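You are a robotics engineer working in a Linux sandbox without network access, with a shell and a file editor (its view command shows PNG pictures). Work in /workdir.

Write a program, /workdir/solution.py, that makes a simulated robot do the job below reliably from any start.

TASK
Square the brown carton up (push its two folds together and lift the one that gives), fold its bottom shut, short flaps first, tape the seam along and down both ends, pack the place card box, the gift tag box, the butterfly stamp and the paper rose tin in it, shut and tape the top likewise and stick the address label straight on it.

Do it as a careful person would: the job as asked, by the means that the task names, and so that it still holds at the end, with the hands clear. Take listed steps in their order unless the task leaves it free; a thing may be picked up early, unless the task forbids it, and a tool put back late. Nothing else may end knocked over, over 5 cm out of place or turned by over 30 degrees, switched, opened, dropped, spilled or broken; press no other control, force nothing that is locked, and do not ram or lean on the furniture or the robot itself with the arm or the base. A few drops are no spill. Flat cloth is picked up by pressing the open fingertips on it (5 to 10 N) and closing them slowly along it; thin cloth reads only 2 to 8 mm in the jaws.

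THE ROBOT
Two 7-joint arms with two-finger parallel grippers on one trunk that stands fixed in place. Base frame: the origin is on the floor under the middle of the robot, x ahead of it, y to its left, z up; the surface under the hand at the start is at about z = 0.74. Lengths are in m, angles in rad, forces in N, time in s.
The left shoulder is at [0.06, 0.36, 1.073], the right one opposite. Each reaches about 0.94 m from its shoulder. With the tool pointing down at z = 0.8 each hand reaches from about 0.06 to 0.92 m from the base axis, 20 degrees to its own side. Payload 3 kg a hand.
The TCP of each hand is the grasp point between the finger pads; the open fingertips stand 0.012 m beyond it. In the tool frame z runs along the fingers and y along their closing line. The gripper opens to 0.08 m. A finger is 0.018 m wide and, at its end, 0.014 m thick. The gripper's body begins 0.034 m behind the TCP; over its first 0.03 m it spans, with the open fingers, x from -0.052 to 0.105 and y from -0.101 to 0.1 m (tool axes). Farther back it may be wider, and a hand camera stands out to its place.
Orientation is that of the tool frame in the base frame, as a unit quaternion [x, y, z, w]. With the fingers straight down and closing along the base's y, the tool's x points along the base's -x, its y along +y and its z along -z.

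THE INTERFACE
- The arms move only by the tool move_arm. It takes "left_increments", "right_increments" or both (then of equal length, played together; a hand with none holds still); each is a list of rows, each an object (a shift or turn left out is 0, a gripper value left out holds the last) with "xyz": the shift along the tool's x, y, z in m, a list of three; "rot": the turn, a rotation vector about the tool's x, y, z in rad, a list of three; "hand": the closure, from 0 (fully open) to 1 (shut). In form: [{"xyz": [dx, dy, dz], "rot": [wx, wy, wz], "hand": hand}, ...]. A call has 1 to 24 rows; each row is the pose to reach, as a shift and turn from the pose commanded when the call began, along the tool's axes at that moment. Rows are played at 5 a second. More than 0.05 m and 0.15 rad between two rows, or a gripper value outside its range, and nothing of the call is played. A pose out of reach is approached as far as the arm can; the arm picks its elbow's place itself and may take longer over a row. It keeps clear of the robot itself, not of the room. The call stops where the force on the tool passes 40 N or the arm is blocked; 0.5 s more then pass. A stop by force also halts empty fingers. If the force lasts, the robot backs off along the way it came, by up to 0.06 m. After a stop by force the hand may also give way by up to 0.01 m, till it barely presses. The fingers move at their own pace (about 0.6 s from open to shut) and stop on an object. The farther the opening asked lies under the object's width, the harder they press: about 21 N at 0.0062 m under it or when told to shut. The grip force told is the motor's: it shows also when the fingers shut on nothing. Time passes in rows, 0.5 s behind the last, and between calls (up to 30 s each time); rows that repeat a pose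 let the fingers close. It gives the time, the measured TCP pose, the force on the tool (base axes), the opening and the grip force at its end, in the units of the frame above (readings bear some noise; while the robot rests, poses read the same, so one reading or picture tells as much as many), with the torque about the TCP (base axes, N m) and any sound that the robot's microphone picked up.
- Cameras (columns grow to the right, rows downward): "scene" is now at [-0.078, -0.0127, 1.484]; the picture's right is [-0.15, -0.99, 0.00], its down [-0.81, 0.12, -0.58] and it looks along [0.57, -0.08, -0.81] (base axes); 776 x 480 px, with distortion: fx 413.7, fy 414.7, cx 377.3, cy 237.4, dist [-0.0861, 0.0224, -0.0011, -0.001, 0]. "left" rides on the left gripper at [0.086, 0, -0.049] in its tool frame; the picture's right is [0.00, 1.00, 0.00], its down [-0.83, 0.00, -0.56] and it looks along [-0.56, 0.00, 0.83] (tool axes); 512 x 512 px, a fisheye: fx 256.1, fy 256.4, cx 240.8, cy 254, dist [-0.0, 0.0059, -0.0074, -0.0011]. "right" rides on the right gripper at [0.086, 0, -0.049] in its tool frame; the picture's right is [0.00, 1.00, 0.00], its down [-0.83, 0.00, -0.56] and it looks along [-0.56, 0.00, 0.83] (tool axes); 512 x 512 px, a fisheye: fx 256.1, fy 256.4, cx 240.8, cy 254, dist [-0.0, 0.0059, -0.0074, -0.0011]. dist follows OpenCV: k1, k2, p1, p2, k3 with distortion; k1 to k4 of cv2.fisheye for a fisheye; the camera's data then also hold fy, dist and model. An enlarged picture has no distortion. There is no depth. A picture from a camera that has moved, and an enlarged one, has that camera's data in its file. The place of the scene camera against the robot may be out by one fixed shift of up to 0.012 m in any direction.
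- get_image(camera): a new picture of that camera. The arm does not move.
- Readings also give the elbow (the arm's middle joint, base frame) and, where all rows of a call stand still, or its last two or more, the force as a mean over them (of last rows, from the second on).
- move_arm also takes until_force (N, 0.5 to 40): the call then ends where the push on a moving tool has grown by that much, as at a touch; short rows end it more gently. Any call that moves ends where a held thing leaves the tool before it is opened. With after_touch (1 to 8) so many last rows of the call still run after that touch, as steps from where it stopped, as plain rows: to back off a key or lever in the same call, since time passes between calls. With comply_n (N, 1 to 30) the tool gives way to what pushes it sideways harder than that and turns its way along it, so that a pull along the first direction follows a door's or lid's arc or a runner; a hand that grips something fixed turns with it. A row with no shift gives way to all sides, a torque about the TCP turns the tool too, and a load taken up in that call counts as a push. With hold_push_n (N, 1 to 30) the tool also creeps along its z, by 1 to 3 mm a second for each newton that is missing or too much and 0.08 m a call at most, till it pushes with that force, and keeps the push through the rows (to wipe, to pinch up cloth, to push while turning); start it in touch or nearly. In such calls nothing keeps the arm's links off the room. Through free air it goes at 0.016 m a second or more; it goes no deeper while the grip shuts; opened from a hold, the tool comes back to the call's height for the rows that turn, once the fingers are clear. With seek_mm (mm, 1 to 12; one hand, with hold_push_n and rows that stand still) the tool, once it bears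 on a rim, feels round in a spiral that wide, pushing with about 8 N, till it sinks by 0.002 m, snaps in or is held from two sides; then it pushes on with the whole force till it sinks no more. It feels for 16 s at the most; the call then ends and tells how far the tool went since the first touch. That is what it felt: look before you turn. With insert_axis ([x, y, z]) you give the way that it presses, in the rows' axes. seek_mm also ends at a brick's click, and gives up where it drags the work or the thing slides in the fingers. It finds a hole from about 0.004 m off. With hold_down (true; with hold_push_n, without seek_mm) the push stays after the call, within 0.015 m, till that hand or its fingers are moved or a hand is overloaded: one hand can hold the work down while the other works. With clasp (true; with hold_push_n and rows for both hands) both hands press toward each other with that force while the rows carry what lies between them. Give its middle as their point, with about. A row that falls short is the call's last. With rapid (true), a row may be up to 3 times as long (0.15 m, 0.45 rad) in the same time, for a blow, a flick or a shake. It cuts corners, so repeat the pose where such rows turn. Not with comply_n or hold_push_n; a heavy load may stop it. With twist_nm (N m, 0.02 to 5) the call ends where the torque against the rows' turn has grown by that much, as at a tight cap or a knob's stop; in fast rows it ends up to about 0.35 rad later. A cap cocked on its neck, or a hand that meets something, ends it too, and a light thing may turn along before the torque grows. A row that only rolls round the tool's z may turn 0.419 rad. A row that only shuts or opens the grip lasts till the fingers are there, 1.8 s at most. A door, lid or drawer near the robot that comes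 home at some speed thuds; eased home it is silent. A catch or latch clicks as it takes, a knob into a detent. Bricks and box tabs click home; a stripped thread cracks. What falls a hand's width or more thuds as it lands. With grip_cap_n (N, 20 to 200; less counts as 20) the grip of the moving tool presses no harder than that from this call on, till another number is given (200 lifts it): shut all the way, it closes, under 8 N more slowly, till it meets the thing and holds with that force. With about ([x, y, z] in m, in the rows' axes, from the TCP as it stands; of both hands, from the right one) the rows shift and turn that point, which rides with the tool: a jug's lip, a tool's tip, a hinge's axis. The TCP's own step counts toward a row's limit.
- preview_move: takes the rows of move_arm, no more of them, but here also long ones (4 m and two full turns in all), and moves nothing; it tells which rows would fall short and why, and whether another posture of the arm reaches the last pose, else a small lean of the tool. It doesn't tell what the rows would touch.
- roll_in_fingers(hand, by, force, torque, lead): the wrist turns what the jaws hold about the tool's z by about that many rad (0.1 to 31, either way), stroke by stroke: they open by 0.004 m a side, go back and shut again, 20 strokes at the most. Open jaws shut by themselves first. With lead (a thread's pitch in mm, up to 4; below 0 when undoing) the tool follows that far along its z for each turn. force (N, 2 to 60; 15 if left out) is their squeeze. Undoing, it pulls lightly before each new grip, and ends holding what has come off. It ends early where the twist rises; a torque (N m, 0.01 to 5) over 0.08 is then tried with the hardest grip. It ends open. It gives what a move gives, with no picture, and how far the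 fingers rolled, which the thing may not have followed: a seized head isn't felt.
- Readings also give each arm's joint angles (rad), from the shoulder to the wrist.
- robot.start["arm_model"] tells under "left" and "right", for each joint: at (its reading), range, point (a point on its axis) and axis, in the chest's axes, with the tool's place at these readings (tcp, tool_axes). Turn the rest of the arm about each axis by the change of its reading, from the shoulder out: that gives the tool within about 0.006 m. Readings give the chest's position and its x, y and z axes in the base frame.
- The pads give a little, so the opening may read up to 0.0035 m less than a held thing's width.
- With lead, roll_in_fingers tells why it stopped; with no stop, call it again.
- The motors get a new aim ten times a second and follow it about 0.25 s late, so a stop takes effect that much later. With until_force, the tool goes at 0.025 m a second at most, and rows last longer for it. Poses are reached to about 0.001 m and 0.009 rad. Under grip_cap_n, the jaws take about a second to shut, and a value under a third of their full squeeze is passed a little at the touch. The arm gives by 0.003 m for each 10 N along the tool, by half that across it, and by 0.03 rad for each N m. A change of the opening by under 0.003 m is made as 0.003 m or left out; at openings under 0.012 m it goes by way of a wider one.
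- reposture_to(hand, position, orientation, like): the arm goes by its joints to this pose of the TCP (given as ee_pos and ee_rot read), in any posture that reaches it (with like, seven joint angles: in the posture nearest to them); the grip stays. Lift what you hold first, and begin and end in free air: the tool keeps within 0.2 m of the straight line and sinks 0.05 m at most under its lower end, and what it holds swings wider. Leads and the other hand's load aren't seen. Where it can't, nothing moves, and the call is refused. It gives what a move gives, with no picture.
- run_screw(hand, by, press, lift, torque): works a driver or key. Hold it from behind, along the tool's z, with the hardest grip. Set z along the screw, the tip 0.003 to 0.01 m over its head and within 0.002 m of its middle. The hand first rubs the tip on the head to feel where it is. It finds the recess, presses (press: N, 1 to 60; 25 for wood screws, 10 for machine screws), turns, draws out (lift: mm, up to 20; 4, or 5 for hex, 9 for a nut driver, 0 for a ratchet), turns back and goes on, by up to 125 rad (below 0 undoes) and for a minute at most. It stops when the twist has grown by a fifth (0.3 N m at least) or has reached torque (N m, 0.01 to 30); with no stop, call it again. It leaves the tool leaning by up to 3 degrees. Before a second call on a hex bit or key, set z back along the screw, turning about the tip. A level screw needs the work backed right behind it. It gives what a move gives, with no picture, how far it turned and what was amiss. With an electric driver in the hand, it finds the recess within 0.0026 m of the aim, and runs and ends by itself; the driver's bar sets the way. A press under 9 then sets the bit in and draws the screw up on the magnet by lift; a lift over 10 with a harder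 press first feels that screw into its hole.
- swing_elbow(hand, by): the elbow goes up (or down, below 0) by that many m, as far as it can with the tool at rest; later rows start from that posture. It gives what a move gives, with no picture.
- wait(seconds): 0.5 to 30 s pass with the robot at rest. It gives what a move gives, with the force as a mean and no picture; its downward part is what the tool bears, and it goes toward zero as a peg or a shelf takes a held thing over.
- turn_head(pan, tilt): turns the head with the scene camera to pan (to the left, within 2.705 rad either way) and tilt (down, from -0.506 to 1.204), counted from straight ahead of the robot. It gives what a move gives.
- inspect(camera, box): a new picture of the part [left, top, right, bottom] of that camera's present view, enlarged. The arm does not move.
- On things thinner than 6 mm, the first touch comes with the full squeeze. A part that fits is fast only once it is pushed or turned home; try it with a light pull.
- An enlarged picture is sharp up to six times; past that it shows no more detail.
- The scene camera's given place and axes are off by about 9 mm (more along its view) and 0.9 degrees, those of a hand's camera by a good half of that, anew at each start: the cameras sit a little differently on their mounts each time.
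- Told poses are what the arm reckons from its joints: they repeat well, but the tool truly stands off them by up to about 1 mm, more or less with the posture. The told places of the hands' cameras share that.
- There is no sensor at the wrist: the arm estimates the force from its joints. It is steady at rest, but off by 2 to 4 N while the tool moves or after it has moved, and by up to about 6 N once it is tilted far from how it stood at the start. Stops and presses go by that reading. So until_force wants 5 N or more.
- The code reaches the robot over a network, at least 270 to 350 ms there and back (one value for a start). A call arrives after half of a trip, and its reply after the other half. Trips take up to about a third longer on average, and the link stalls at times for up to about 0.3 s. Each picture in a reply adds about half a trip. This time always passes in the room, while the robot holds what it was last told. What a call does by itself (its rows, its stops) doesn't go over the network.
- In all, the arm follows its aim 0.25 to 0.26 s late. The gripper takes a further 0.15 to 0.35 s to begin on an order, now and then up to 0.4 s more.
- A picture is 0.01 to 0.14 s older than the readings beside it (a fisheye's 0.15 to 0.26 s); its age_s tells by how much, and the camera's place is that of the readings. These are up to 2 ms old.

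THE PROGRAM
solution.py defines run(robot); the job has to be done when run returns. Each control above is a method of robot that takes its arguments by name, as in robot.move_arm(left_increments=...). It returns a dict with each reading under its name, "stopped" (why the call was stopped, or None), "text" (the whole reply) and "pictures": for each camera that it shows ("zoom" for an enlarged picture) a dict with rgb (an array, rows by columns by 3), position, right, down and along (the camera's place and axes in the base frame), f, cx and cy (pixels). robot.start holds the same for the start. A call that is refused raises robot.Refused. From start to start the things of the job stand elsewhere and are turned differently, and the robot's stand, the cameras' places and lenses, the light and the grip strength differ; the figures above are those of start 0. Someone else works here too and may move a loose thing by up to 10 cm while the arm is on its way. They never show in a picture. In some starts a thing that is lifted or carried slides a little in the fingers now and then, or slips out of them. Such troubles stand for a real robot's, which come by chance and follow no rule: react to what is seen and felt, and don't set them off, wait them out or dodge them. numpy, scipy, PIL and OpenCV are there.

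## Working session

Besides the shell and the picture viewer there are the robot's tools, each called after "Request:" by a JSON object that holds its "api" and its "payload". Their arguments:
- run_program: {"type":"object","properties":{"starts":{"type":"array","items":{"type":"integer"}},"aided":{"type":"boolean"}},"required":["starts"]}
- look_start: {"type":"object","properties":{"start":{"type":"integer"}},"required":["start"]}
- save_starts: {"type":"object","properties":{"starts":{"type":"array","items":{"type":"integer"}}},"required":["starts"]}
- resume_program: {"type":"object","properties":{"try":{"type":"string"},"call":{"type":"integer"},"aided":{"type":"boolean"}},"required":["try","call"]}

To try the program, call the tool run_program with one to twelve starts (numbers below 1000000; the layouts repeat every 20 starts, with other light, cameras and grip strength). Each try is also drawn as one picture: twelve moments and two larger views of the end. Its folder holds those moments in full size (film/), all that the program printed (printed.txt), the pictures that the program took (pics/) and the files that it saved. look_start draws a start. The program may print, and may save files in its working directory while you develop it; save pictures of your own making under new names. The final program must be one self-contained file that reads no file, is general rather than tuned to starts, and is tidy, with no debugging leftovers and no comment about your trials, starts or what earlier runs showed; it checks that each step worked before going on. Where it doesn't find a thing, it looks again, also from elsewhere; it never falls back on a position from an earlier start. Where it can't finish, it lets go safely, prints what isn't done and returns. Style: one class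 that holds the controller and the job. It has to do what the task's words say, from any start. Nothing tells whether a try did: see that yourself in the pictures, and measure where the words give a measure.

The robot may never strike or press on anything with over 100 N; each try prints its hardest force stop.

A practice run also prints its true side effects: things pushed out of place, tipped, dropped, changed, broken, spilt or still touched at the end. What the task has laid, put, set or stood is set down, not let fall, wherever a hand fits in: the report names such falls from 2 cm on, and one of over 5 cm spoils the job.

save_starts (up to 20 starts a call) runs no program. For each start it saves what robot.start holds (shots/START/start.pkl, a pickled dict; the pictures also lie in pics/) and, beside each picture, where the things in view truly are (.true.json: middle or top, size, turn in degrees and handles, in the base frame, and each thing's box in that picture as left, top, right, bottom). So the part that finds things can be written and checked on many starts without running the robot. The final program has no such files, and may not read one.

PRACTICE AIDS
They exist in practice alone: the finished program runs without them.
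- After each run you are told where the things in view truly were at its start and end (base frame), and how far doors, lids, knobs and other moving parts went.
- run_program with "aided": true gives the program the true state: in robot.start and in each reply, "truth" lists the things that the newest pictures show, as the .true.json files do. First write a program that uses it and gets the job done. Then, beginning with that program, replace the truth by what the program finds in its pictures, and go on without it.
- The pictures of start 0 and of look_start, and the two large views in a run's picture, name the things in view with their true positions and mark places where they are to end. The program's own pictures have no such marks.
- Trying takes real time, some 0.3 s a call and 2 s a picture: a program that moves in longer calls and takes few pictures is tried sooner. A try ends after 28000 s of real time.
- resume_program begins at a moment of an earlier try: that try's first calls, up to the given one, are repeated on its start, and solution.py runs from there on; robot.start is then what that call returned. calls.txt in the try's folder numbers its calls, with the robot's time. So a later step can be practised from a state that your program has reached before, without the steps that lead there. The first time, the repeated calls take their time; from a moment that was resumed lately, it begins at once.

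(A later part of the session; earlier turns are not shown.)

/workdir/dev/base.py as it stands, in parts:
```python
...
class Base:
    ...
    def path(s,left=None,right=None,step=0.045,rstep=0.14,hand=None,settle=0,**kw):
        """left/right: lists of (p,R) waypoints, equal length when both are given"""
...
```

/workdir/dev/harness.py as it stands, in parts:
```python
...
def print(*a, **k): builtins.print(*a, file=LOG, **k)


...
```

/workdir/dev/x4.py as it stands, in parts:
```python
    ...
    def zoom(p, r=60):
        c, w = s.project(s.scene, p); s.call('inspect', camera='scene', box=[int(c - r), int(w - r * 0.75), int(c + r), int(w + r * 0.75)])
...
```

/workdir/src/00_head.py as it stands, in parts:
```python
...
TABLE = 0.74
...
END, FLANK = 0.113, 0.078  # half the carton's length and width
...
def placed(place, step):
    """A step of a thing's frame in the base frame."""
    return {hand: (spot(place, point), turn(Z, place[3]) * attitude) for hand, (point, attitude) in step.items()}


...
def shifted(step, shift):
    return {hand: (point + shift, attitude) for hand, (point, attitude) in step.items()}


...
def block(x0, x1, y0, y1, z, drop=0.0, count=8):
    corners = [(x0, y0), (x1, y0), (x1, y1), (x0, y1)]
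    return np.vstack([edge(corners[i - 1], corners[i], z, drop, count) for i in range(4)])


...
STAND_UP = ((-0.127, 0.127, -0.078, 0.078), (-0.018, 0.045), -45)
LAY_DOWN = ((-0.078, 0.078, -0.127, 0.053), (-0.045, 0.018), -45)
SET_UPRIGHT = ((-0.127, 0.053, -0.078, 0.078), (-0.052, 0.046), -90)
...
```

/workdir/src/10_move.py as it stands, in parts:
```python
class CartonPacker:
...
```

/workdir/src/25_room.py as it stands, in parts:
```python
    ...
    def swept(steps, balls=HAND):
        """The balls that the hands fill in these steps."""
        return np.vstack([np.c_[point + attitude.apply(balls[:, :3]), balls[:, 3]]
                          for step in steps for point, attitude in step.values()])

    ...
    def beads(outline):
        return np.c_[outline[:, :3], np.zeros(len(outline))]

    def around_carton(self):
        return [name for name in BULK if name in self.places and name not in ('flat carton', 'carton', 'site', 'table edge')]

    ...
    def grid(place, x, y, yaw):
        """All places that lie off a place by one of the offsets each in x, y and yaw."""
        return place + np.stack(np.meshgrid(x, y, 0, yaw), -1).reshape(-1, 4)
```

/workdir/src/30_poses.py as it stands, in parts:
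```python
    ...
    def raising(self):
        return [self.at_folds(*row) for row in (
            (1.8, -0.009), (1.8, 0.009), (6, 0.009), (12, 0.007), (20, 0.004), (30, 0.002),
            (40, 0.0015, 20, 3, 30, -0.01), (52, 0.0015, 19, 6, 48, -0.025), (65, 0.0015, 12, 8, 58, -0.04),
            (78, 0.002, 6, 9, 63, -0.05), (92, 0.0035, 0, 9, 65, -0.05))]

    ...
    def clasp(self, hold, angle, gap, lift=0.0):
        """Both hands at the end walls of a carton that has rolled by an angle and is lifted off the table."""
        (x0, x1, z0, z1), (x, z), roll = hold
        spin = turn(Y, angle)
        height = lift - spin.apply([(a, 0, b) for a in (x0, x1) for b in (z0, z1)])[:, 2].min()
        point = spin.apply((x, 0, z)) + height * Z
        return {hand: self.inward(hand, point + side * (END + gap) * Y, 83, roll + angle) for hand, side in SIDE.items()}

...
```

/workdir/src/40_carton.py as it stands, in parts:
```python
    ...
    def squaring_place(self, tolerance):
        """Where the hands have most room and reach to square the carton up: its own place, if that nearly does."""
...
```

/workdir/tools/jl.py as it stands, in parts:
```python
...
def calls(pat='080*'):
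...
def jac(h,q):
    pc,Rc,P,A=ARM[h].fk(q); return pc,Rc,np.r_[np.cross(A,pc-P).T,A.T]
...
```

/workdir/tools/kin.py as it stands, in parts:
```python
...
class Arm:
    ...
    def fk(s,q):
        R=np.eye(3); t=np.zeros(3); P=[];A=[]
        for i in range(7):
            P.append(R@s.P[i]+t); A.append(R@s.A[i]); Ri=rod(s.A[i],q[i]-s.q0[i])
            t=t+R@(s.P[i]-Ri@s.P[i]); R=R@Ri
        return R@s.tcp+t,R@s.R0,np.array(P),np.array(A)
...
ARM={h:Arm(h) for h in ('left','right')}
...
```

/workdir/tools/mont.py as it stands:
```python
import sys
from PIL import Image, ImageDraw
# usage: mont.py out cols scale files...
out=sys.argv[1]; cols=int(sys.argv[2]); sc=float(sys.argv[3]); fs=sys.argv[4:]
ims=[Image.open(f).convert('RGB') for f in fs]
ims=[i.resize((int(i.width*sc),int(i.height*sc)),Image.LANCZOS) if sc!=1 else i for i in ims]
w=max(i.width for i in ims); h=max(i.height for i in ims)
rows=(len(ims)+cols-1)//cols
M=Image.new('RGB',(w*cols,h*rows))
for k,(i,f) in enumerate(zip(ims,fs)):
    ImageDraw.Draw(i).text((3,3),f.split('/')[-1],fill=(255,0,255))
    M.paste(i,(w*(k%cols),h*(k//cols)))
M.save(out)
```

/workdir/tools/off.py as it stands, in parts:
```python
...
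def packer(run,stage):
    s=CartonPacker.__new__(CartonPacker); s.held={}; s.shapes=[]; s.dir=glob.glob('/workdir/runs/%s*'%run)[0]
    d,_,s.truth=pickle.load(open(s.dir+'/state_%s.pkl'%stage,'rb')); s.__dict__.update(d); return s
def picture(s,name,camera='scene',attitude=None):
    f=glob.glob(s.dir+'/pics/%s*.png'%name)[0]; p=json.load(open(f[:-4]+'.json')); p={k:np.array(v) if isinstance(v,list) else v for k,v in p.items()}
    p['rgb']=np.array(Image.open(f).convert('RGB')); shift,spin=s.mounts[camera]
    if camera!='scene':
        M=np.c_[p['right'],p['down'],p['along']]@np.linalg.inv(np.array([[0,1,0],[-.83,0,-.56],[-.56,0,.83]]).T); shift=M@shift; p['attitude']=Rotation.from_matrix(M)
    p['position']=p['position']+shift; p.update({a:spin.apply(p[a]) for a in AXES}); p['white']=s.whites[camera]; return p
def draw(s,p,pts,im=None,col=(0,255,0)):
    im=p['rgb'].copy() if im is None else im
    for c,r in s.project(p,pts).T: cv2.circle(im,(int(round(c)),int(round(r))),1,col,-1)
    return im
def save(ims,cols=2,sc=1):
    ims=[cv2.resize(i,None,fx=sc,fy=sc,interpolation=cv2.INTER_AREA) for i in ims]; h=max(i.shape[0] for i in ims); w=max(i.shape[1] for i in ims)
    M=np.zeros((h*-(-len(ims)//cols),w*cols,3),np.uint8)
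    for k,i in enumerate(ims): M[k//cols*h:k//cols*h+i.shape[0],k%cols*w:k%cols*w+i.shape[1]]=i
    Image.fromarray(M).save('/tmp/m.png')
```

```bash
cd /workdir; cat dev/harness.py; ls runs | tail -20; ls runs/080_*39*/ | head -30
```

```text
# ======================= practice harness =======================
import pickle, base64, traceback, sys
np.set_printoptions(precision=3, suppress=True, linewidth=200)
import builtins
LOG = open('log.txt', 'w', buffering=1)
def print(*a, **k): builtins.print(*a, file=LOG, **k)


class Dev(CartonPacker):
    calls = 0
    elbow = 0
    last = None
    truth = {}
    rel = {}

    def call(self, control, **k):
        Dev.calls += 1
        before = {h: (list(self.state[h + '_joint angles']), self.aim[h][0].copy(), self.aim[h][1].as_quat()) for h in SIDE}; t0 = self.state['time_s']
        r = super().call(control, **k)
        self.note(control, k, before, t0, r)
        for t in r.get('truth') or []:
            self.truth[t['name']] = t
        for h, n in self.held.items():
            m = {'gun': 'red parcel tape gun', 'label': 'address label'}.get(n, n)
            if n != 'label' and any(t['name'] == m for t in r.get('truth') or []) and control != 'get_image' and control != 'inspect':
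                t = self.truth[m]; p, R = self.pose(h)
                rel = np.r_[R.inv().apply(np.array(t['centre']) - p), R.inv().apply(np.array(t['handles'][0]) - p) if n == 'gun' else []] * 1e3
                old = Dev.rel.get(h)
                if old is None or old[0] != n or np.abs(rel - old[1]).max() > 2.5:
                    print('  #%d INHAND' % Dev.calls, n, np.round(rel), 'tilt', t['tilt'], 'gap %.4f' % self.gap(h), traceback.extract_stack()[-4].name); Dev.rel[h] = (n, rel)
        for h in SIDE:
            if h not in self.held: Dev.rel.pop(h, None)
        if 'right_elbow' in r and r['right_elbow'][1] < -0.675 and r['right_elbow'][1] < Dev.elbow - 0.005:
            Dev.elbow = r['right_elbow'][1]; print('  #%d ELBOW' % Dev.calls, np.round(r['right_elbow'], 3), [f.name + ':%d' % f.lineno for f in traceback.extract_stack()[-6:-2]])
        if control == 'preview_move' and 'every row' not in r['text']: print('  #%d PREVIEW' % Dev.calls, list(k), [f.name for f in traceback.extract_stack()[-6:-3]], r['text'][22:160].replace('\n', ' '))
        if r.get('stopped') and 'set_down' not in [f.name for f in traceback.extract_stack()]: print('  #%d STOP' % Dev.calls, r['stopped'][:120], [f.name for f in traceback.extract_stack()[-5:-1]])
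        if VERBOSE and control in ('move_arm', 'reposture_to'):
            fr = [f for f in traceback.extract_stack() if f.name not in ('call', 'move', 'play', 'shift', 'grip', 'rise', 'press', 'repose', 'hover', 'rest', 'roll', 'fold')][-1]
            if fr.name in VERBOSE and not (self.last == (fr.lineno, tuple(np.round(self.force('right') / 3))) and fr.name == 'stroke') and not any(f.name in ('rest', 'hover') for f in traceback.extract_stack()):
                print('  #%d %s:%d' % (Dev.calls, fr.name, fr.lineno), *[h[0] + str(np.round(self.force(h), 1)) + ' %.3f' % self.gap(h) for h in SIDE if h + '_increments' in k or k.get('hand') == h], self.folds() if 'F' in VERBOSE else '', self.gun() if 'G' in VERBOSE and self.held.get('right') == 'gun' else '', *([np.round(self.state[h + '_joint angles'], 1) for h in SIDE if h + '_increments' in k or k.get('hand') == h] if 'Q' in VERBOSE else []))
            self.last = (fr.lineno, tuple(np.round(self.force('right') / 3)))
        return r

    jlog = []

    def note(self, control, k, before, t0, r):
        if control in ('move_arm', 'reposture_to', 'preview_move', 'swing_elbow'):
            Dev.jlog.append(dict(n=Dev.calls, control=control, k=k, before=before, dt=self.state['time_s'] - t0, stopped=r.get('stopped'), text=r.get('text', '')[:300] if control == 'preview_move' else '',
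                                 after={h: (list(self.state[h + '_joint angles']), *[np.array(self.state[h + e]) for e in ('_ee_pos', '_ee_rot', '_elbow', '_force')]) for h in SIDE},
                                 stack=[f.name for f in traceback.extract_stack()[-10:-2]]))

    def repose(self, hand, pose, like):
        before = {h: (list(self.state[h + '_joint angles']), self.aim[h][0].copy(), self.aim[h][1].as_quat()) for h in SIDE}; t0 = self.state['time_s']
        Dev.calls += 1; ok = super().repose(hand, pose, like)
        self.note('reposture_to', dict(hand=hand, like=list(like), ok=ok), before, t0, {})
        fr = [f.name for f in traceback.extract_stack()]
        if 'prepare' in fr and ('P' in VERBOSE or not ok): print('  #%d repose' % Dev.calls, hand, fr[-5:-3], ok, np.round(self.state[hand + '_joint angles'], 1))
        return ok

    def folds(self):
        return ' '.join(sorted(''.join(w[0] for w in n.split()[2:]) + '%d' % t['now'] for n, t in self.truth.items() if n.startswith('brown carton') and 'now' in t and abs(t['now']) >= 1 and 'left wall' not in n and 'back wall' not in n))

    def gun(self):
        t = self.truth['red parcel tape gun']; p, R = self.pose('right'); h = np.array(t['handles'][0]); d = R.inv().apply(np.array(t['centre']) - h)
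        beta = np.degrees(np.arctan2(d[2], d[0])); q = turn(Y, beta).apply(R.inv().apply(p - h))
        return 'gun beta %.1f side %.1f a %.1f b %.1f c %.1f' % (beta, d[1] * 1e3, q[0] * 1e3, q[1] * 1e3, -q[2] * 1e3)

    def true_place(self, n):
        m = {'flat carton': 'brown carton', 'carton': 'brown carton', 'gun': 'red parcel tape gun', 'label': 'address label', 'laid label': 'address label', 'feeder': 'address label', 'board': 'order board', 'leaflet': 'carton leaflet'}.get(n, n)
        if m not in self.truth: return None
        t = self.truth[m]; c = np.array(t['centre']); y = t['yaw']
        if n == 'gun': c = np.array(t['handles'][0])
        if n in ('flat carton', 'label', 'laid label', 'feeder', 'leaflet', 'carton') or 'box' in n: y += 90
        if n == 'leaflet': c = c - heading(y) * 0.0965
        if n == 'carton' and 'brown carton back wall' in self.truth:
            c = (c + self.truth['brown carton back wall']['centre']) / 2
        return np.r_[c, y]

    def err(self, n):
        t = self.true_place(n)
        if t is None: return ''
        e = self.places[n] - t
        return '%s %.1f %.1f %.1f' % (n[:6], e[0] * 1e3, e[1] * 1e3, 0 if 'tin' in n else wrap(e[3], 90 if 'stamp' in n or n == 'carton' else 180))

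    def fit(self, *a, **k):
        r = super().fit(*a, **k); self.scores = getattr(self, 'scores', []) + [r[1]]; return r

    def see(self, name, picture, *a, **k):
        old = self.places[name]; self.scores = []; ok = super().see(name, picture, *a, **k)
        if 'S' in VERBOSE or name == 'laid label' or (not ok and name != 'label'): print('  #%d see' % Dev.calls, name, ok, 'score %.2f' % max(self.scores), 'moved', np.round((self.places[name] - old)[[0, 1, 3]] * (1e3, 1e3, 1), 1), 'err', self.err(name))
        elif apart(self.places[name], old) > 0.025 and 'survey' not in [f.name for f in traceback.extract_stack()]: print('  #%d MOVED' % Dev.calls, name, np.round((self.places[name] - old)[[0, 1, 3]] * (1e3, 1e3, 1), 1), 'err', self.err(name), [f.name for f in traceback.extract_stack()[-5:-1]])
        return ok

    def taped(self, top):
        ok = super().taped(top); print('  #%d taped' % Dev.calls, ok, self.err('carton')); return ok

    def recover(self, trouble):
        print('TROUBLE at call', Dev.calls, 't %.0f' % self.state['time_s'], [f.name + ':%d' % f.lineno for f in traceback.extract_tb(trouble.__traceback__)[1:]])
        for h in SIDE: print('TROUBLE', h, self.pose(h)[0], self.force(h), np.round(self.state[h + '_joint angles'], 2))
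        self.look('scene'); Dev.calls += 0
        return super().recover(trouble)

    def look(self, camera, near=None):
        p = super().look(camera, near)
        if traceback.extract_stack()[-2].name in ('peel_label', 'find_stray', 'lay_label'):
            pickle.dump((p, dict(self.places), dict(self.truth), self.pose('right'), self.pose('left')), open('look_%s_%d.pkl' % (traceback.extract_stack()[-2].name, Dev.calls), 'wb'))
        return p

    def dump(self, tag):
        pickle.dump(({k: v for k, v in self.__dict__.items() if k not in ('robot', 'state', 'aim')}, Dev.calls, self.truth), open('state_%s.pkl' % tag, 'wb'))


def run(robot):
    s = Dev(robot)
    if SAVED:
        d, Dev.calls, Dev.truth = pickle.loads(base64.b64decode(SAVED)); s.__dict__.update(d)
    try:
        for k, (what, *actions) in list(enumerate(s.steps()))[FIRST:LAST]:
            if not all(s.attempt(a) for a in actions): raise RuntimeError('gave up: ' + what)
            if s.scene is not None: s.scene = {**s.scene, 'rgb': np.broadcast_to(np.uint8(0), s.scene['rgb'].shape)}
            s.dump(k + 1); Dev.elbow = 0
            print('== %d %s: call %d t %.0f' % (k + 1, what, Dev.calls, s.state['time_s']), s.places.get('carton', ''), s.folds() if 'carton' in s.places else '', s.err('carton') if 'carton' in s.places else ' | '.join(s.err(n) for n in s.places))
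            if 'pack' in what: print('   ', *['%s %s' % (n[:5], np.round(np.r_[turn(Z, -s.places['carton'][3]).apply(s.truth[n]['centre'] - s.places['carton'][:3]) * 1e3, s.truth[n]['yaw'] or 0, s.truth[n].get('tilt', 0)])) for n in GOODS if n not in s.places])
        if LAST > 13:
            s.look('scene', s.places['carton']); t = s.truth['address label']; f = s.truth['brown carton front top flap']; w = s.truth['brown carton']['yaw']
            print('LABEL off', np.round(turn(Z, -w).apply(np.array(t['centre']) - f['centre']) * 1e3), 'yaw', wrap(t['yaw'] - w - 90, 180), t['foot_top_z'])
        EXTRA(s)
    except Exception:
        print('FAILED at call', Dev.calls, repr(sys.exc_info()[1]), [f.name + ':%d' % f.lineno for f in traceback.extract_tb(sys.exc_info()[2])[1:]])
        for h in SIDE: print(h, s.pose(h)[0], s.force(h), np.round(s.state[h + '_joint angles'], 2))
        s.look('scene')
    pickle.dump((Dev.jlog, robot.start.get('arm_model')), open('joints.pkl', 'wb'))
078_start5
079_start20
079_start21
079_start22
079_start23
079_start24
079_start25
079_start26
079_start27
079_start28
079_start30
080_start31
080_start32
080_start33
080_start34
080_start35
080_start36
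080_start37
080_start38
080_start39
calls.txt
film
film.png
joints.pkl
log.txt
pics
printed.txt
solution.py
state_1.pkl
state_2.pkl
state_3.pkl
state_4.pkl
state_5.pkl
```

```bash
cd /workdir; cat runs/080_start39/log.txt | cut -c1-220 | tail -32; echo; cat runs/080_start38/log.txt | cut -c1-220 | head -30; ls runs/080_start39/pics | tail -8;  ls runs/080_start38/pics | tail -30
```

```text
== 3 stand it bottom up: call 87 t 202 [  0.435   0.125   0.74  -15.   ] rw90 carton 2.0 -1.5 0.0
== 4 fold the bottom shut: call 103 t 239 [  0.435   0.125   0.74  -15.   ] bbf45 fbf45 ftf1 lbf90 rbf90 rw87 carton -0.5 1.0 0.0
  #107 taped False carton 0.8 -0.9 -0.1
  #124 INHAND gun [ 23. -17.  27. -54.   1. -26.] tilt 1 gap 0.0218 take_gun
  #156 taped True carton 0.6 -1.0 0.3
  #188 taped False carton 0.6 -0.8 -0.6
  #205 INHAND gun [ 24. -16.  26. -54.   0. -26.] tilt 0 gap 0.0218 take_gun
  #225 STOP stopped in row 5 (right hand): the force on the tool passed its limit at 40 N (the readings are from after the stop); th ['stroke', 'put_gun_down', 'play', 'move']
TROUBLE at call 225 t 501 ['<lambda>:1178', 'tape_half:1170', 'stroke:1148', 'put_gun_down:1098', 'play:790', 'move:311']
TROUBLE left [0.454 0.192 0.933] [0.1 2.3 0.6] [-1.42  1.2   1.6   2.55 -0.98  0.99 -0.92]
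TROUBLE right [ 0.418 -0.218  0.777] [-0.2  1.7 -3.8] [-2.11 -0.36  2.56  2.59 -2.41  0.28 -0.03]
Trouble: stopped in row 5 (right hand): the force on the tool passed its limit at 40 N (the readings are from after the stop); the commanded pose is now the measured one.
  #241 taped True carton 0.8 -0.6 -0.7
== 5 tape the bottom: call 245 t 541 [  0.43    0.124   0.74  -16.574] bbf90 fbf90 ftf1 lbf90 rbf90 rw87 carton -4.2 -2.1 -0.6
  #272 STOP stopped in row 6 (right hand): the force on the tool passed its limit at 40 N (the readings are from after the stop); th ['set_upright', 'roll_over', 'play', 'move']
TROUBLE at call 272 t 600 ['set_upright:947', 'roll_over:919', 'play:790', 'move:311']
TROUBLE left [0.378 0.217 0.864] [ 1.8  1.1 -4.4] [-0.33  0.37  0.11  2.78  1.61  1.53 -1.59]
TROUBLE right [ 0.419 -0.044  0.868] [ 0.3 -2.2  3.4] [ 0.03  0.42  0.29  2.52  1.81  1.3  -1.42]
Trouble: stopped in row 6 (right hand): the force on the tool passed its limit at 40 N (the readings are from after the stop); the commanded pose is now the measured one.
  #286 STOP stopped in row 6 (right hand): the force on the tool passed its limit at 40 N (the readings are from after the stop); th ['set_upright', 'roll_over', 'play', 'move']
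TROUBLE at call 286 t 632 ['set_upright:947', 'roll_over:917', 'play:790', 'move:311']
TROUBLE left [0.375 0.235 0.879] [ 1.  -0.2 -4.2] [-0.36  0.31  0.08  2.8   1.55  1.55 -1.55]
TROUBLE right [ 0.418 -0.059  0.88 ] [-1.1 -0.7  3.7] [-0.02  0.44  0.27  2.52  1.76  1.41 -1.4 ]
Trouble: stopped in row 6 (right hand): the force on the tool passed its limit at 40 N (the readings are from after the stop); the commanded pose is now the measured one.
  #301 STOP stopped in row 5 (right hand): the force on the tool passed its limit at 40 N (the readings are from after the stop); th ['set_upright', 'roll_over', 'play', 'move']
TROUBLE at call 301 t 666 ['set_upright:947', 'roll_over:919', 'play:790', 'move:311']
TROUBLE left [0.377 0.222 0.864] [ 1.   2.8 -4. ] [-0.34  0.38  0.1   2.78  1.59  1.54 -1.59]
TROUBLE right [ 0.419 -0.046  0.868] [-2.9 -1.5  9. ] [ 0.02  0.43  0.29  2.52  1.8   1.31 -1.41]
Trouble: stopped in row 5 (right hand): the force on the tool passed its limit at 40 N (the readings are from after the stop); the commanded pose is now the measured one.
FAILED at call 308 RuntimeError('gave up: turn the carton over') []
left [0.6  0.4  1.08] [-1.   1.5  0.8] [-1.58  0.56  1.7   2.04 -0.6   1.25  0.36]
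right [ 0.6  -0.4   1.08] [ 0.   1.2 -0.3] [-1.59  0.57  1.7   2.04 -0.6   1.24  0.35]

== 1 find the things: call 19 t 34   flat c 0.5 1.4 -0.9 | gun 2.2 1.7 0.3 | feeder -0.0 2.3 0.1 | board -2.5 -2.7 -0.2 | leafle 4.5 -3.9 1.2 |  | place  -1.6 -0.8 -0.2 | gift t -1.6 0.1 -0.0 | butter -2.5 -1.1 -0.6 | pa
  #41 STOP stopped in row 2 (left hand): the force on the tool passed its limit at 40 N (the readings are from after the stop); the ['square_up', 'open_folds', 'play', 'move']
TROUBLE at call 41 t 92 ['square_up:875', 'open_folds:858', 'play:790', 'move:311']
TROUBLE left [0.503 0.174 0.787] [-1.7 -1.7 -1.1] [0.25 0.39 0.15 2.45 0.29 0.28 1.61]
TROUBLE right [ 0.472 -0.234  0.794] [-1.4 -1.5  0.3] [0.18 0.29 0.14 2.62 0.46 0.21 1.51]
Trouble: stopped in row 2 (left hand): the force on the tool passed its limit at 40 N (the readings are from after the stop); the commanded pose is now the measured one.
  #55 STOP stopped in row 2 (left hand): the force on the tool passed its limit at 40 N (the readings are from after the stop); the ['square_up', 'open_folds', 'play', 'move']
TROUBLE at call 55 t 129 ['square_up:875', 'open_folds:858', 'play:790', 'move:311']
TROUBLE left [0.499 0.175 0.789] [-0.6 -2.6  0.1] [0.24 0.38 0.15 2.47 0.3  0.28 1.6 ]
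TROUBLE right [ 0.472 -0.233  0.794] [ 0.3 -1.2  0.3] [0.18 0.29 0.14 2.62 0.44 0.21 1.53]
Trouble: stopped in row 2 (left hand): the force on the tool passed its limit at 40 N (the readings are from after the stop); the commanded pose is now the measured one.
  #73 STOP stopped in row 12 (right hand): the force on the tool passed its limit at 53 N (the readings are from after the stop); t ['attempt', 'square_up', 'play', 'move']
TROUBLE at call 73 t 177 ['square_up:876', 'play:790', 'move:311']
TROUBLE left [0.499 0.134 0.777] [ 0.4  0.1 -0.4] [-0.88  1.04  1.02  2.39  0.64  0.31  0.78]
TROUBLE right [ 0.475 -0.178  0.896] [0.7 0.8 0. ] [0.2  0.02 0.2  2.59 0.27 0.49 1.8 ]
Trouble: stopped in row 12 (right hand): the force on the tool passed its limit at 53 N (the readings are from after the stop); the commanded pose is now the measured one.
FAILED at call 80 RuntimeError('gave up: square the carton up') []
left [0.6  0.4  1.08] [-1.3 -2.1  0.8] [-1.58  0.57  1.7   2.04 -0.6   1.25  0.36]
right [ 0.599 -0.4    1.08 ] [-0.3  0.2  0. ] [-1.58  0.56  1.7   2.04 -0.59  1.25  0.35]
331_scene.json
331_scene.png
343_zoom.json
343_zoom.png
346_scene.json
346_scene.png
353_scene.json
353_scene.png
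014_left.json
014_left.png
015_right.json
015_right.png
016_right.json
016_right.png
019_right.json
019_right.png
023_scene.json
023_scene.png
024_scene.json
024_scene.png
032_zoom.json
032_zoom.png
044_zoom.json
044_zoom.png
052_zoom.json
052_zoom.png
054_scene.json
054_scene.png
070_zoom.json
070_zoom.png
072_scene.json
072_scene.png
087_zoom.json
087_zoom.png
095_scene.json
095_scene.png
103_scene.json
103_scene.png
```

```bash
cd /workdir; ls runs/080_start39/pics | tail -14 | grep png; python3 tools/mont.py /tmp/m.png 2 1 runs/080_start39/pics/346_scene.png runs/080_start38/pics/054_scene.png runs/080_start38/pics/095_scene.png runs/080_start38/pics/024_scene.png
```

```text
313_zoom.png
316_scene.png
328_zoom.png
331_scene.png
343_zoom.png
346_scene.png
353_scene.png
```

View /tmp/m.png

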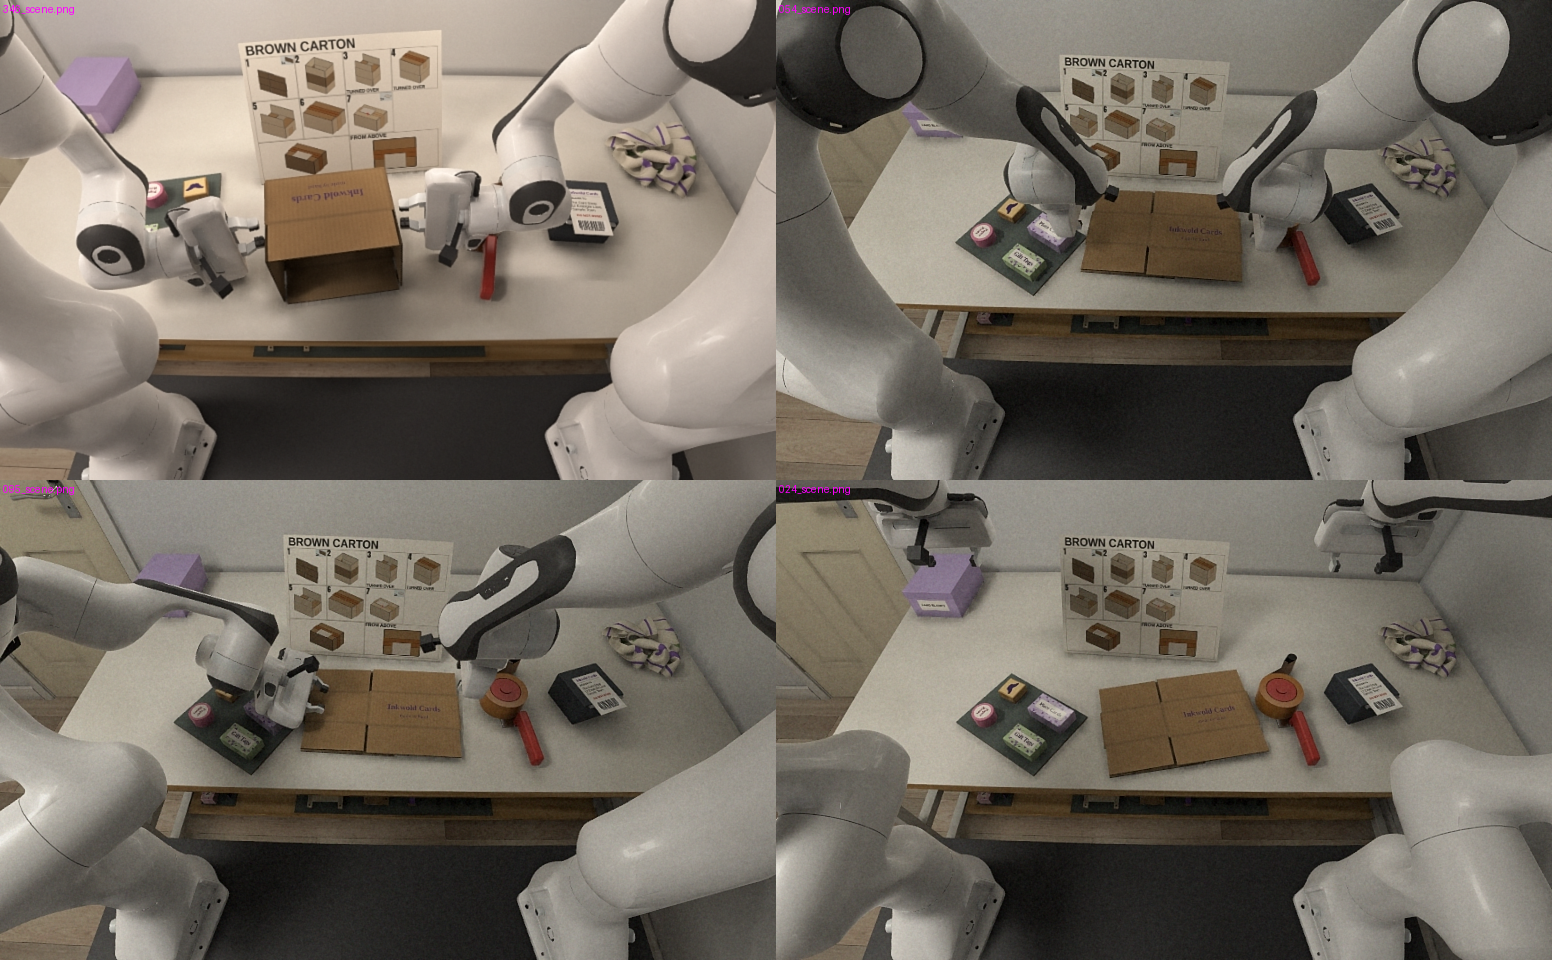

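```bash
cd /workdir; cat tools/off.py | head -40; cat > /tmp/a.py <<'E'
import sys,pickle; sys.path.insert(0,'/workdir/tools')
import numpy as np, glob
np.set_printoptions(precision=3,suppress=True,linewidth=200)
src=''.join(open(f).read() for f in sorted(glob.glob('/workdir/src/*.py'))); exec(src)
def load(run,k):
    d,n,truth=pickle.load(open(glob.glob('/workdir/runs/%s/state_%s.pkl'%(run,k))[0],'rb')); s=CartonPacker.__new__(CartonPacker); s.__dict__.update(d); return s,truth
s,t=load('080_start39',5)
print({k:v for k,v in s.places.items()}); print(t['red parcel tape gun'])
places = s.grid(s.places['carton'], np.arange(-8, 13) * 0.01, np.arange(-8, 9) * 0.01, np.arange(-2, 7) * 5)
hands = s.swept([s.clasp(LAY_DOWN, 90, 0.015), s.clasp(SET_UPRIGHT, 0, 0.015)])
room = np.min([s.room(hands, places, s.around_carton()),
               s.room(s.beads(block(-0.127, 0.053, -END, END, 0)), places, s.around_carton()),
               s.room(s.beads(block(-0.06, 0.053, -END, END, 0)), places, ['table edge'])], axis=0)
strain = np.linalg.norm((places - (0.55, 0.05, TABLE, -5)) * (1, 0.5, 0, 0.003), axis=1)
i=np.argmax(np.minimum(room, 0.02) - 0.06 * strain); print(places[i],room[i]); print({n:s.room(hands,places[i:i+1],[n]) for n in s.around_carton()})
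print(placed(places[i],s.clasp(SET_UPRIGHT,0,0.02))['right'][0])
s,t=load('080_start38',1)
print({k:v for k,v in s.places.items()})
g=s.squaring_place(0.003); print(g)
hands = s.swept(s.raising() + [shifted(s.clasp(STAND_UP, 0, 0.02), y * Y) for y in (-0.055, -0.085)])
print({n:s.room(hands,g[None],[n]) for n in s.around_carton()})
E
python3 /tmp/a.py
```

```text
import sys,glob,json,pickle,time
from PIL import Image
exec(''.join(open(f).read() for f in sorted(glob.glob('/workdir/src/*.py'))))
np.set_printoptions(precision=3,suppress=True,linewidth=200)
def packer(run,stage):
    s=CartonPacker.__new__(CartonPacker); s.held={}; s.shapes=[]; s.dir=glob.glob('/workdir/runs/%s*'%run)[0]
    d,_,s.truth=pickle.load(open(s.dir+'/state_%s.pkl'%stage,'rb')); s.__dict__.update(d); return s
def picture(s,name,camera='scene',attitude=None):
    f=glob.glob(s.dir+'/pics/%s*.png'%name)[0]; p=json.load(open(f[:-4]+'.json')); p={k:np.array(v) if isinstance(v,list) else v for k,v in p.items()}
    p['rgb']=np.array(Image.open(f).convert('RGB')); shift,spin=s.mounts[camera]
    if camera!='scene':
        M=np.c_[p['right'],p['down'],p['along']]@np.linalg.inv(np.array([[0,1,0],[-.83,0,-.56],[-.56,0,.83]]).T); shift=M@shift; p['attitude']=Rotation.from_matrix(M)
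    p['position']=p['position']+shift; p.update({a:spin.apply(p[a]) for a in AXES}); p['white']=s.whites[camera]; return p
def draw(s,p,pts,im=None,col=(0,255,0)):
    im=p['rgb'].copy() if im is None else im
    for c,r in s.project(p,pts).T: cv2.circle(im,(int(round(c)),int(round(r))),1,col,-1)
    return im
def save(ims,cols=2,sc=1):
    ims=[cv2.resize(i,None,fx=sc,fy=sc,interpolation=cv2.INTER_AREA) for i in ims]; h=max(i.shape[0] for i in ims); w=max(i.shape[1] for i in ims)
    M=np.zeros((h*-(-len(ims)//cols),w*cols,3),np.uint8)
    for k,i in enumerate(ims): M[k//cols*h:k//cols*h+i.shape[0],k%cols*w:k%cols*w+i.shape[1]]=i
    Image.fromarray(M).save('/tmp/m.png')
{'gun': array([  0.362,  -0.207,   0.74 , -11.35 ]), 'feeder': array([ 0.47 , -0.42 ,  0.74 , -3.338]), 'board': array([  0.492,   0.44 ,   0.74 , -80.692]), 'leaflet': array([0.633, 0.058, 0.74 , 7.765]), 'table edge': array([0.227, 0.004, 0.74 , 0.146]), 'place card box': array([0.441, 0.386, 0.746, 9.233]), 'gift tag box': array([0.421, 0.478, 0.746, 8.819]), 'butterfly stamp': array([ 0.57 ,  0.407,  0.746, 14.934]), 'paper rose tin': array([0.555, 0.499, 0.746, 0.   ]), 'label': array([ 0.47 , -0.42 ,  0.74 , -3.338]), 'carton': array([  0.43 ,   0.124,   0.74 , -16.574]), 'site': array([  0.435,   0.125,   0.74 , -15.   ])}
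{'name': 'red parcel tape gun', 'centre': [0.456, -0.208, 0.769], 'size': [0.307, 0.125, 0.058], 'yaw': -12.0, 'tilt': 0, 'foot_top_z': [0.74, 0.798], 'handles': [[0.361, -0.207, 0.769]]}
[0.44  0.094 0.74  8.426] 0.021092056817608836
{'gun': array([0.021]), 'feeder': array([0.027]), 'board': array([0.023]), 'leaflet': array([0.03]), 'place card box': array([0.021]), 'gift tag box': array([0.03]), 'butterfly stamp': array([0.03]), 'paper rose tin': array([0.03])}
[ 0.417 -0.057  0.864]
{'flat carton': array([ 0.452,  0.011,  0.74 , 10.077]), 'gun': array([ 0.397, -0.348,  0.74 ,  6.279]), 'feeder': array([ 0.501, -0.525,  0.74 , 20.099]), 'board': array([  0.453,   0.315,   0.74 , -32.186]), 'leaflet': array([ 0.675,  0.036,  0.74 , -2.822]), 'table edge': array([0.278, 0.039, 0.74 , 0.   ]), 'place card box': array([ 0.461,  0.239,  0.746, 57.781]), 'gift tag box': array([ 0.379,  0.287,  0.746, 57.973]), 'butterfly stamp': array([  0.53 ,   0.351,   0.746, -27.565]), 'paper rose tin': array([0.452, 0.401, 0.746, 0.   ]), 'label': array([ 0.501, -0.525,  0.74 , 20.099])}
[ 0.492  0.051  0.74  -4.923]
{'gun': array([-0.001]), 'feeder': array([0.03]), 'board': array([-0.003]), 'leaflet': array([0.03]), 'place card box': array([-0.003]), 'gift tag box': array([0.03]), 'butterfly stamp': array([0.03]), 'paper rose tin': array([0.03])}
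```

```bash
cd /workdir; cat > /tmp/a.py <<'E'
import sys; sys.path.insert(0,'/workdir/tools')
exec(open('/workdir/tools/off.py').read())
from kin import ARM
st=pickle.load(open('/workdir/shots/0/start.pkl','rb')); print([k for k in st.keys()]); print({k:np.array(v) for k,v in st['arm_model']['right'].items()}); print(st['arm_model'].keys())
s=packer('080_start39',5); p=picture(s,'346_scene'); im=p['rgb'].copy()
for h,q in (('left',[-0.34,0.38,0.1,2.78,1.59,1.54,-1.59]),('right',[0.02,0.43,0.29,2.52,1.8,1.31,-1.41]),('right',[-2.11,-0.36,2.56,2.59,-2.41,0.28,-0.03])):
    pc,Rc,P,A=ARM[h].fk(np.array(q)); print(h,pc,'\n',np.c_[P,A])
    if q[0]>-1:
        draw(s,p,P[5]+np.outer(np.linspace(0,.13,10),A[5]),im,(0,255,0)); draw(s,p,P[5]-np.outer(np.linspace(0,.055,5),A[5]),im,(255,0,0)); draw(s,p,P[5]-np.outer(np.linspace(0,.38,12),A[4]*np.sign(A[4]@(P[5]-P[3]))),im,(0,0,255))
save([im],1,1.6)
E
python3 /tmp/a.py
```

```text
['stopped', 'text', 'time_s', 'left_ee_pos', 'left_ee_rot', 'left_force', 'left_ft_torque', 'left_finger_gap', 'left_gripper_force', 'left_joint angles', 'left_elbow', 'right_ee_pos', 'right_ee_rot', 'right_force', 'right_ft_torque', 'right_finger_gap', 'right_gripper_force', 'right_joint angles', 'right_elbow', 'chest position', 'chest axes', 'head pan, tilt', 'pictures', 'arm_model']
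{'at': array([ 0.294,  0.3  ,  0.089,  1.878, -0.032,  0.964,  0.398]), 'range': array([[-2.862,  2.862],
       [-1.728,  1.728],
       [-2.862,  2.862],
       [ 0.105,  3.037],
       [-2.862,  2.862],
       [-0.576,  3.124],
       [-3.648,  2.077]]), 'point': array([[ 0.06 , -0.36 ,  0.   ],
       [ 0.06 , -0.36 ,  0.   ],
       [ 0.149, -0.333,  0.302],
       [ 0.223, -0.303,  0.278],
       [ 0.558, -0.165,  0.126],
       [ 0.558, -0.165,  0.126],
       [ 0.639, -0.131,  0.019]]), 'axis': array([[ 0.   ,  0.   ,  1.   ],
       [-0.29 ,  0.957,  0.   ],
       [ 0.283,  0.086,  0.955],
       [-0.37 ,  0.929,  0.026],
       [ 0.758,  0.318, -0.57 ],
       [-0.387,  0.922,  0.   ],
       [ 0.   ,  0.   , -1.   ]]), 'slides': array([False, False, False, False, False, False, False]), 'tcp': array([ 0.639, -0.131, -0.081]), 'tool_axes': array([[-1.,  0., -0.],
       [ 0.,  1.,  0.],
       [ 0.,  0., -1.]])}
dict_keys(['left', 'right'])
left [0.375 0.221 0.864] 
 [[ 0.06   0.36   1.073  0.     0.    -1.   ]
 [ 0.06   0.36   1.073 -0.334  0.943  0.   ]
 [ 0.17   0.399  1.366 -0.35  -0.124 -0.929]
 [ 0.245  0.417  1.336 -0.245  0.969 -0.037]
 [ 0.322  0.422  0.951  0.007  0.04   0.999]
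 [ 0.322  0.422  0.951 -0.965 -0.263  0.017]
 [ 0.349  0.317  0.864 -0.263  0.965 -0.006]]
right [ 0.417 -0.048  0.865] 
 [[ 0.06  -0.36   1.073  0.     0.     1.   ]
 [ 0.06  -0.36   1.073 -0.02   1.     0.   ]
 [ 0.192 -0.357  1.36   0.417  0.008  0.909]
 [ 0.263 -0.332  1.327 -0.279  0.953  0.119]
 [ 0.404 -0.246  0.971  0.165  0.17  -0.972]
 [ 0.404 -0.246  0.971  0.985  0.028  0.172]
 [ 0.418 -0.148  0.875 -0.012  0.996 -0.094]]
right [ 0.417 -0.219  0.778] 
 [[ 0.06  -0.36   1.073  0.     0.     1.   ]
 [ 0.06  -0.36   1.073  0.858 -0.513  0.   ]
 [ 0.117 -0.265  1.369  0.181  0.302  0.936]
 [ 0.189 -0.232  1.344 -0.453  0.87  -0.194]
 [ 0.375 -0.213  0.999  0.303 -0.054 -0.951]
 [ 0.375 -0.213  0.999 -0.223 -0.975 -0.016]
 [ 0.362 -0.208  0.861  0.548 -0.112 -0.829]]
```

View /tmp/m.png

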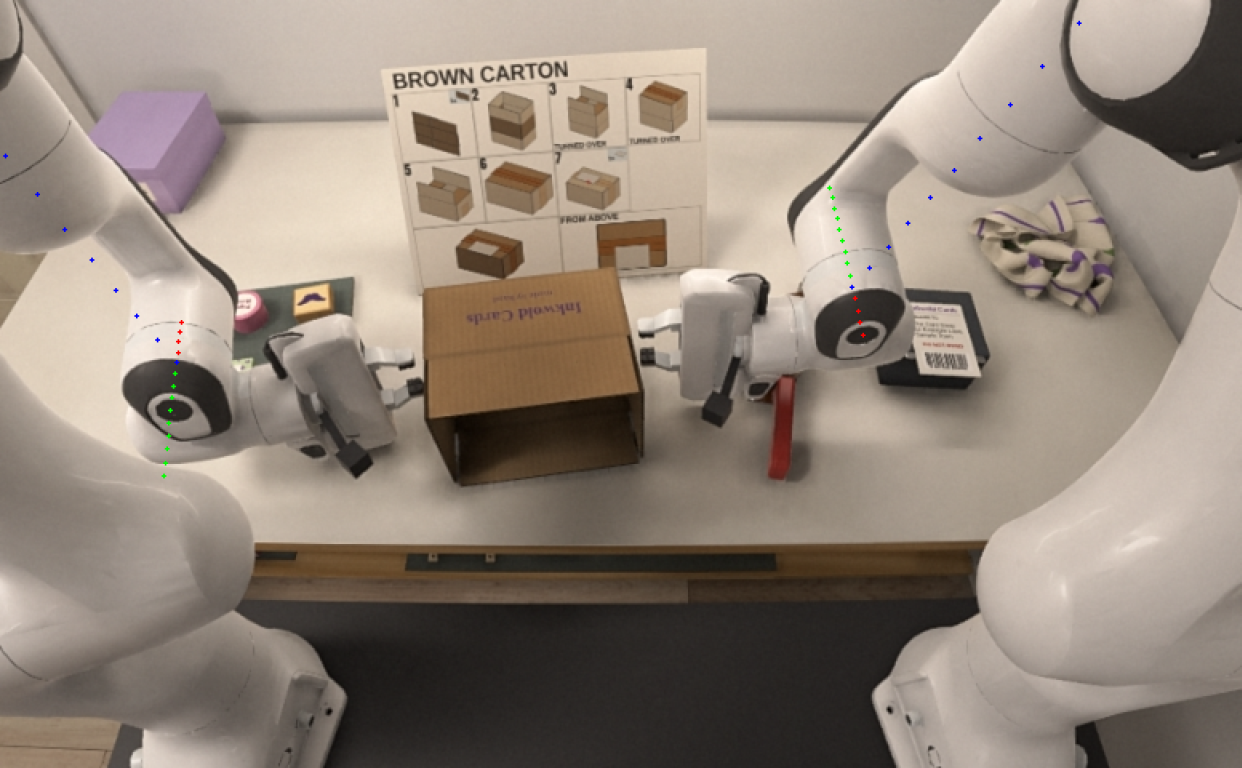

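```bash
cd /workdir; cat > /tmp/a.py <<'E'
import sys; sys.path.insert(0,'/workdir/tools')
from jl import *
import glob
def sv(h,q):
    J=jac(h,np.array(q))[2].copy(); J[3:]*=0.3; return np.linalg.svd(J)[1][-1]
for f in sorted(glob.glob('/workdir/runs/080*/joints.pkl')):
    L,am=pickle.load(open(f,'rb'))
    for c in L:
        if c['stopped'] and '40 N' in c['stopped'] or c['stopped'] and '53 N' in c['stopped']:
            h='left' if 'left hand' in c['stopped'] else 'right'
            print(f[14:25],c['n'],h,c['stack'][-4:-2],np.array(c['after'][h][0]),'sv %.3f'%sv(h,c['after'][h][0]),c['after'][h][1],c['after'][h][4],c['stopped'][:14],len(c['k'][h+'_increments']))
C=calls(); S=np.array([sv(c['h'],c['q1']) for c in C]); print(np.percentile(S,[0,1,5,25,50,90]))
for f in sorted(glob.glob('/workdir/runs/080*/joints.pkl')):
    L,am=pickle.load(open(f,'rb'))
    R=[c for c in L if 'set_upright' in c['stack'] and c['stack'][-2]=='play'][:2]
    for c in R: print(f[14:25],c['n'],np.array(c['after']['right'][0]),c['after']['right'][1],c['after']['right'][4],c['after']['left'][4],'sv %.3f'%sv('right',c['after']['right'][0]))
E
python3 /tmp/a.py
```

```text
080_start31 382 right ['fold_long_flaps', 'fold'] [-1.375 -0.866  2.173  2.04   0.44   0.394  0.925] sv 0.131 [0.532 0.071 0.862] [-5.3  0.6  1.9] stopped in row 8
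080_start32 270 right ['set_upright', 'roll_over'] [ 0.096  0.541  0.443  2.381  2.311  1.204 -1.532] sv 0.158 [0.469 0.044 0.872] [ 3.3  0.2 -0.3] stopped in row 6
080_start38 41 left ['square_up', 'open_folds'] [0.246 0.389 0.147 2.454 0.29  0.276 1.607] sv 0.084 [0.503 0.174 0.787] [-1.7 -1.7 -1.1] stopped in row 2
080_start38 55 left ['square_up', 'open_folds'] [0.243 0.375 0.152 2.47  0.3   0.276 1.604] sv 0.083 [0.499 0.175 0.789] [-0.6 -2.6  0.1] stopped in row 2
080_start38 73 right ['attempt', 'square_up'] [0.199 0.017 0.201 2.59  0.267 0.487 1.799] sv 0.095 [ 0.475 -0.178  0.896] [0.7 0.8 0. ] stopped in row 16
080_start39 225 right ['stroke', 'put_gun_down'] [-2.11  -0.363  2.56   2.588 -2.409  0.281 -0.028] sv 0.063 [ 0.418 -0.218  0.777] [-0.2  1.7 -3.8] stopped in row 5
080_start39 272 right ['set_upright', 'roll_over'] [ 0.03   0.424  0.291  2.515  1.806  1.304 -1.415] sv 0.161 [ 0.419 -0.044  0.868] [ 0.3 -2.2  3.4] stopped in row 6
080_start39 286 right ['set_upright', 'roll_over'] [-0.019  0.435  0.274  2.525  1.756  1.414 -1.401] sv 0.161 [ 0.418 -0.059  0.88 ] [-1.1 -0.7  3.7] stopped in row 6
080_start39 301 right ['set_upright', 'roll_over'] [ 0.023  0.428  0.293  2.515  1.799  1.312 -1.412] sv 0.161 [ 0.419 -0.046  0.868] [-2.9 -1.5  9. ] stopped in row 6
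[0.017 0.046 0.066 0.1   0.121 0.155]
080_start31 289 [-0.101  0.503  0.241  2.471  1.925  1.398 -1.443] [ 0.493 -0.108  0.864] [-0.6  3.8  2.4] [-0.8 -1.1  1. ] sv 0.162
080_start31 290 [-0.075  0.508  0.265  2.452  1.97   1.365 -1.442] [ 0.496 -0.089  0.864] [-2.9 -6.7  4.7] [1.2 8.7 2.5] sv 0.163
080_start32 270 [ 0.096  0.541  0.443  2.381  2.311  1.204 -1.532] [0.469 0.044 0.872] [ 3.3  0.2 -0.3] [-2.6 -0.8 -1.8] sv 0.158
080_start32 284 [ 0.079  0.581  0.443  2.372  2.292  1.239 -1.557] [0.469 0.041 0.864] [1.7 0.8 0.6] [-2.  -0.7  0.8] sv 0.161
080_start33 266 [-0.003  0.49   0.304  2.513  2.112  1.368 -1.51 ] [ 0.466 -0.052  0.864] [1.3 3.3 2.1] [ 0.7  0.9 -2.4] sv 0.158
080_start33 267 [ 0.024  0.503  0.326  2.482  2.154  1.332 -1.506] [ 0.47  -0.033  0.864] [-0.5 -6.7  1.1] [ 1.4 10.8 -2. ] sv 0.160
080_start34 268 [ 2.128 -0.913 -2.19   2.887  2.124  1.066 -2.199] [ 0.338 -0.1    0.862] [ 2.6 -3.9  3.8] [-0.5  1.2  2.4] sv 0.105
080_start34 269 [ 2.18  -0.941 -2.162  2.85   2.201  1.052 -2.225] [ 0.345 -0.081  0.863] [ -2.  -16.2   3.9] [ 3.2 12.7  2.6] sv 0.111
080_start35 269 [-0.162  0.555  0.168  2.339  1.564  1.484 -1.312] [ 0.5   -0.15   0.864] [ 0.1 -2.2 -4.1] [-0.6 -0.3 -1.5] sv 0.166
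080_start35 270 [-0.138  0.552  0.192  2.344  1.604  1.45  -1.316] [ 0.499 -0.132  0.864] [  0.3 -11.1  -0.2] [-1.8  8.2  1.3] sv 0.166
080_start36 272 [ 0.094  0.565  0.302  2.356  2.183  1.309 -1.473] [ 0.503 -0.005  0.864] [-0.7  2.2  0.8] [-0.9  2.   2. ] sv 0.165
080_start36 273 [ 0.12   0.579  0.319  2.321  2.218  1.272 -1.47 ] [0.506 0.014 0.863] [-4.7 -7.5  5.7] [-1.  12.8  2.5] sv 0.164
080_start37 251 [-0.023  0.354  0.141  2.901  2.215  1.599 -1.689] [ 0.38  -0.145  0.864] [3.4 0.6 3.4] [ 1.2 -2.5 -0.3] sv 0.112
080_start37 252 [ 0.007  0.354  0.185  2.875  2.288  1.567 -1.676] [ 0.388 -0.128  0.863] [ 0.4 -8.4  7. ] [ 2.9  6.2 -2.3] sv 0.114
080_start39 271 [ 0.01   0.421  0.279  2.527  1.785  1.34  -1.417] [ 0.417 -0.054  0.871] [-4.2  2.4 31.7] [ 0.8  1.4 -2.8] sv 0.161
080_start39 272 [ 0.03   0.424  0.291  2.515  1.806  1.304 -1.415] [ 0.419 -0.044  0.868] [ 0.3 -2.2  3.4] [ 1.8  1.1 -4.4] sv 0.161
```

```bash
cd /workdir; cat > /tmp/a.py <<'E'
import sys; sys.path.insert(0,'/workdir/tools')
exec(open('/workdir/tools/off.py').read())
from kin import ARM
s=packer('080_start32',5); print(s.places['gun'],s.places['feeder'])
s=packer('080_start39',5); p=picture(s,'346_scene'); im=p['rgb']
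fs=sorted(glob.glob(s.dir+'/pics/*zoom.png')); print([f[-12:] for f in fs])
ims=[cv2.resize(im[180:320,70:280],None,fx=3,fy=3,interpolation=cv2.INTER_CUBIC),cv2.resize(im[160:300,380:590],None,fx=3,fy=3,interpolation=cv2.INTER_CUBIC)]
s2=packer('080_start38',1); im=picture(s2,'054_scene')['rgb']
ims+=[cv2.resize(im[130:270,180:390],None,fx=3,fy=3,interpolation=cv2.INTER_CUBIC),cv2.resize(im[130:270,400:610],None,fx=3,fy=3,interpolation=cv2.INTER_CUBIC)]
save(ims,2,1)
E
python3 /tmp/a.py
```

```text
[ 0.374 -0.159  0.74   3.4  ] [  0.475  -0.315   0.74  -15.026]
['047_zoom.png', '060_zoom.png', '068_zoom.png', '088_zoom.png', '096_zoom.png', '112_zoom.png', '114_zoom.png', '131_zoom.png', '141_zoom.png', '144_zoom.png', '194_zoom.png', '197_zoom.png', '208_zoom.png', '210_zoom.png', '221_zoom.png', '231_zoom.png', '234_zoom.png', '286_zoom.png', '292_zoom.png', '306_zoom.png', '313_zoom.png', '328_zoom.png', '343_zoom.png']
```

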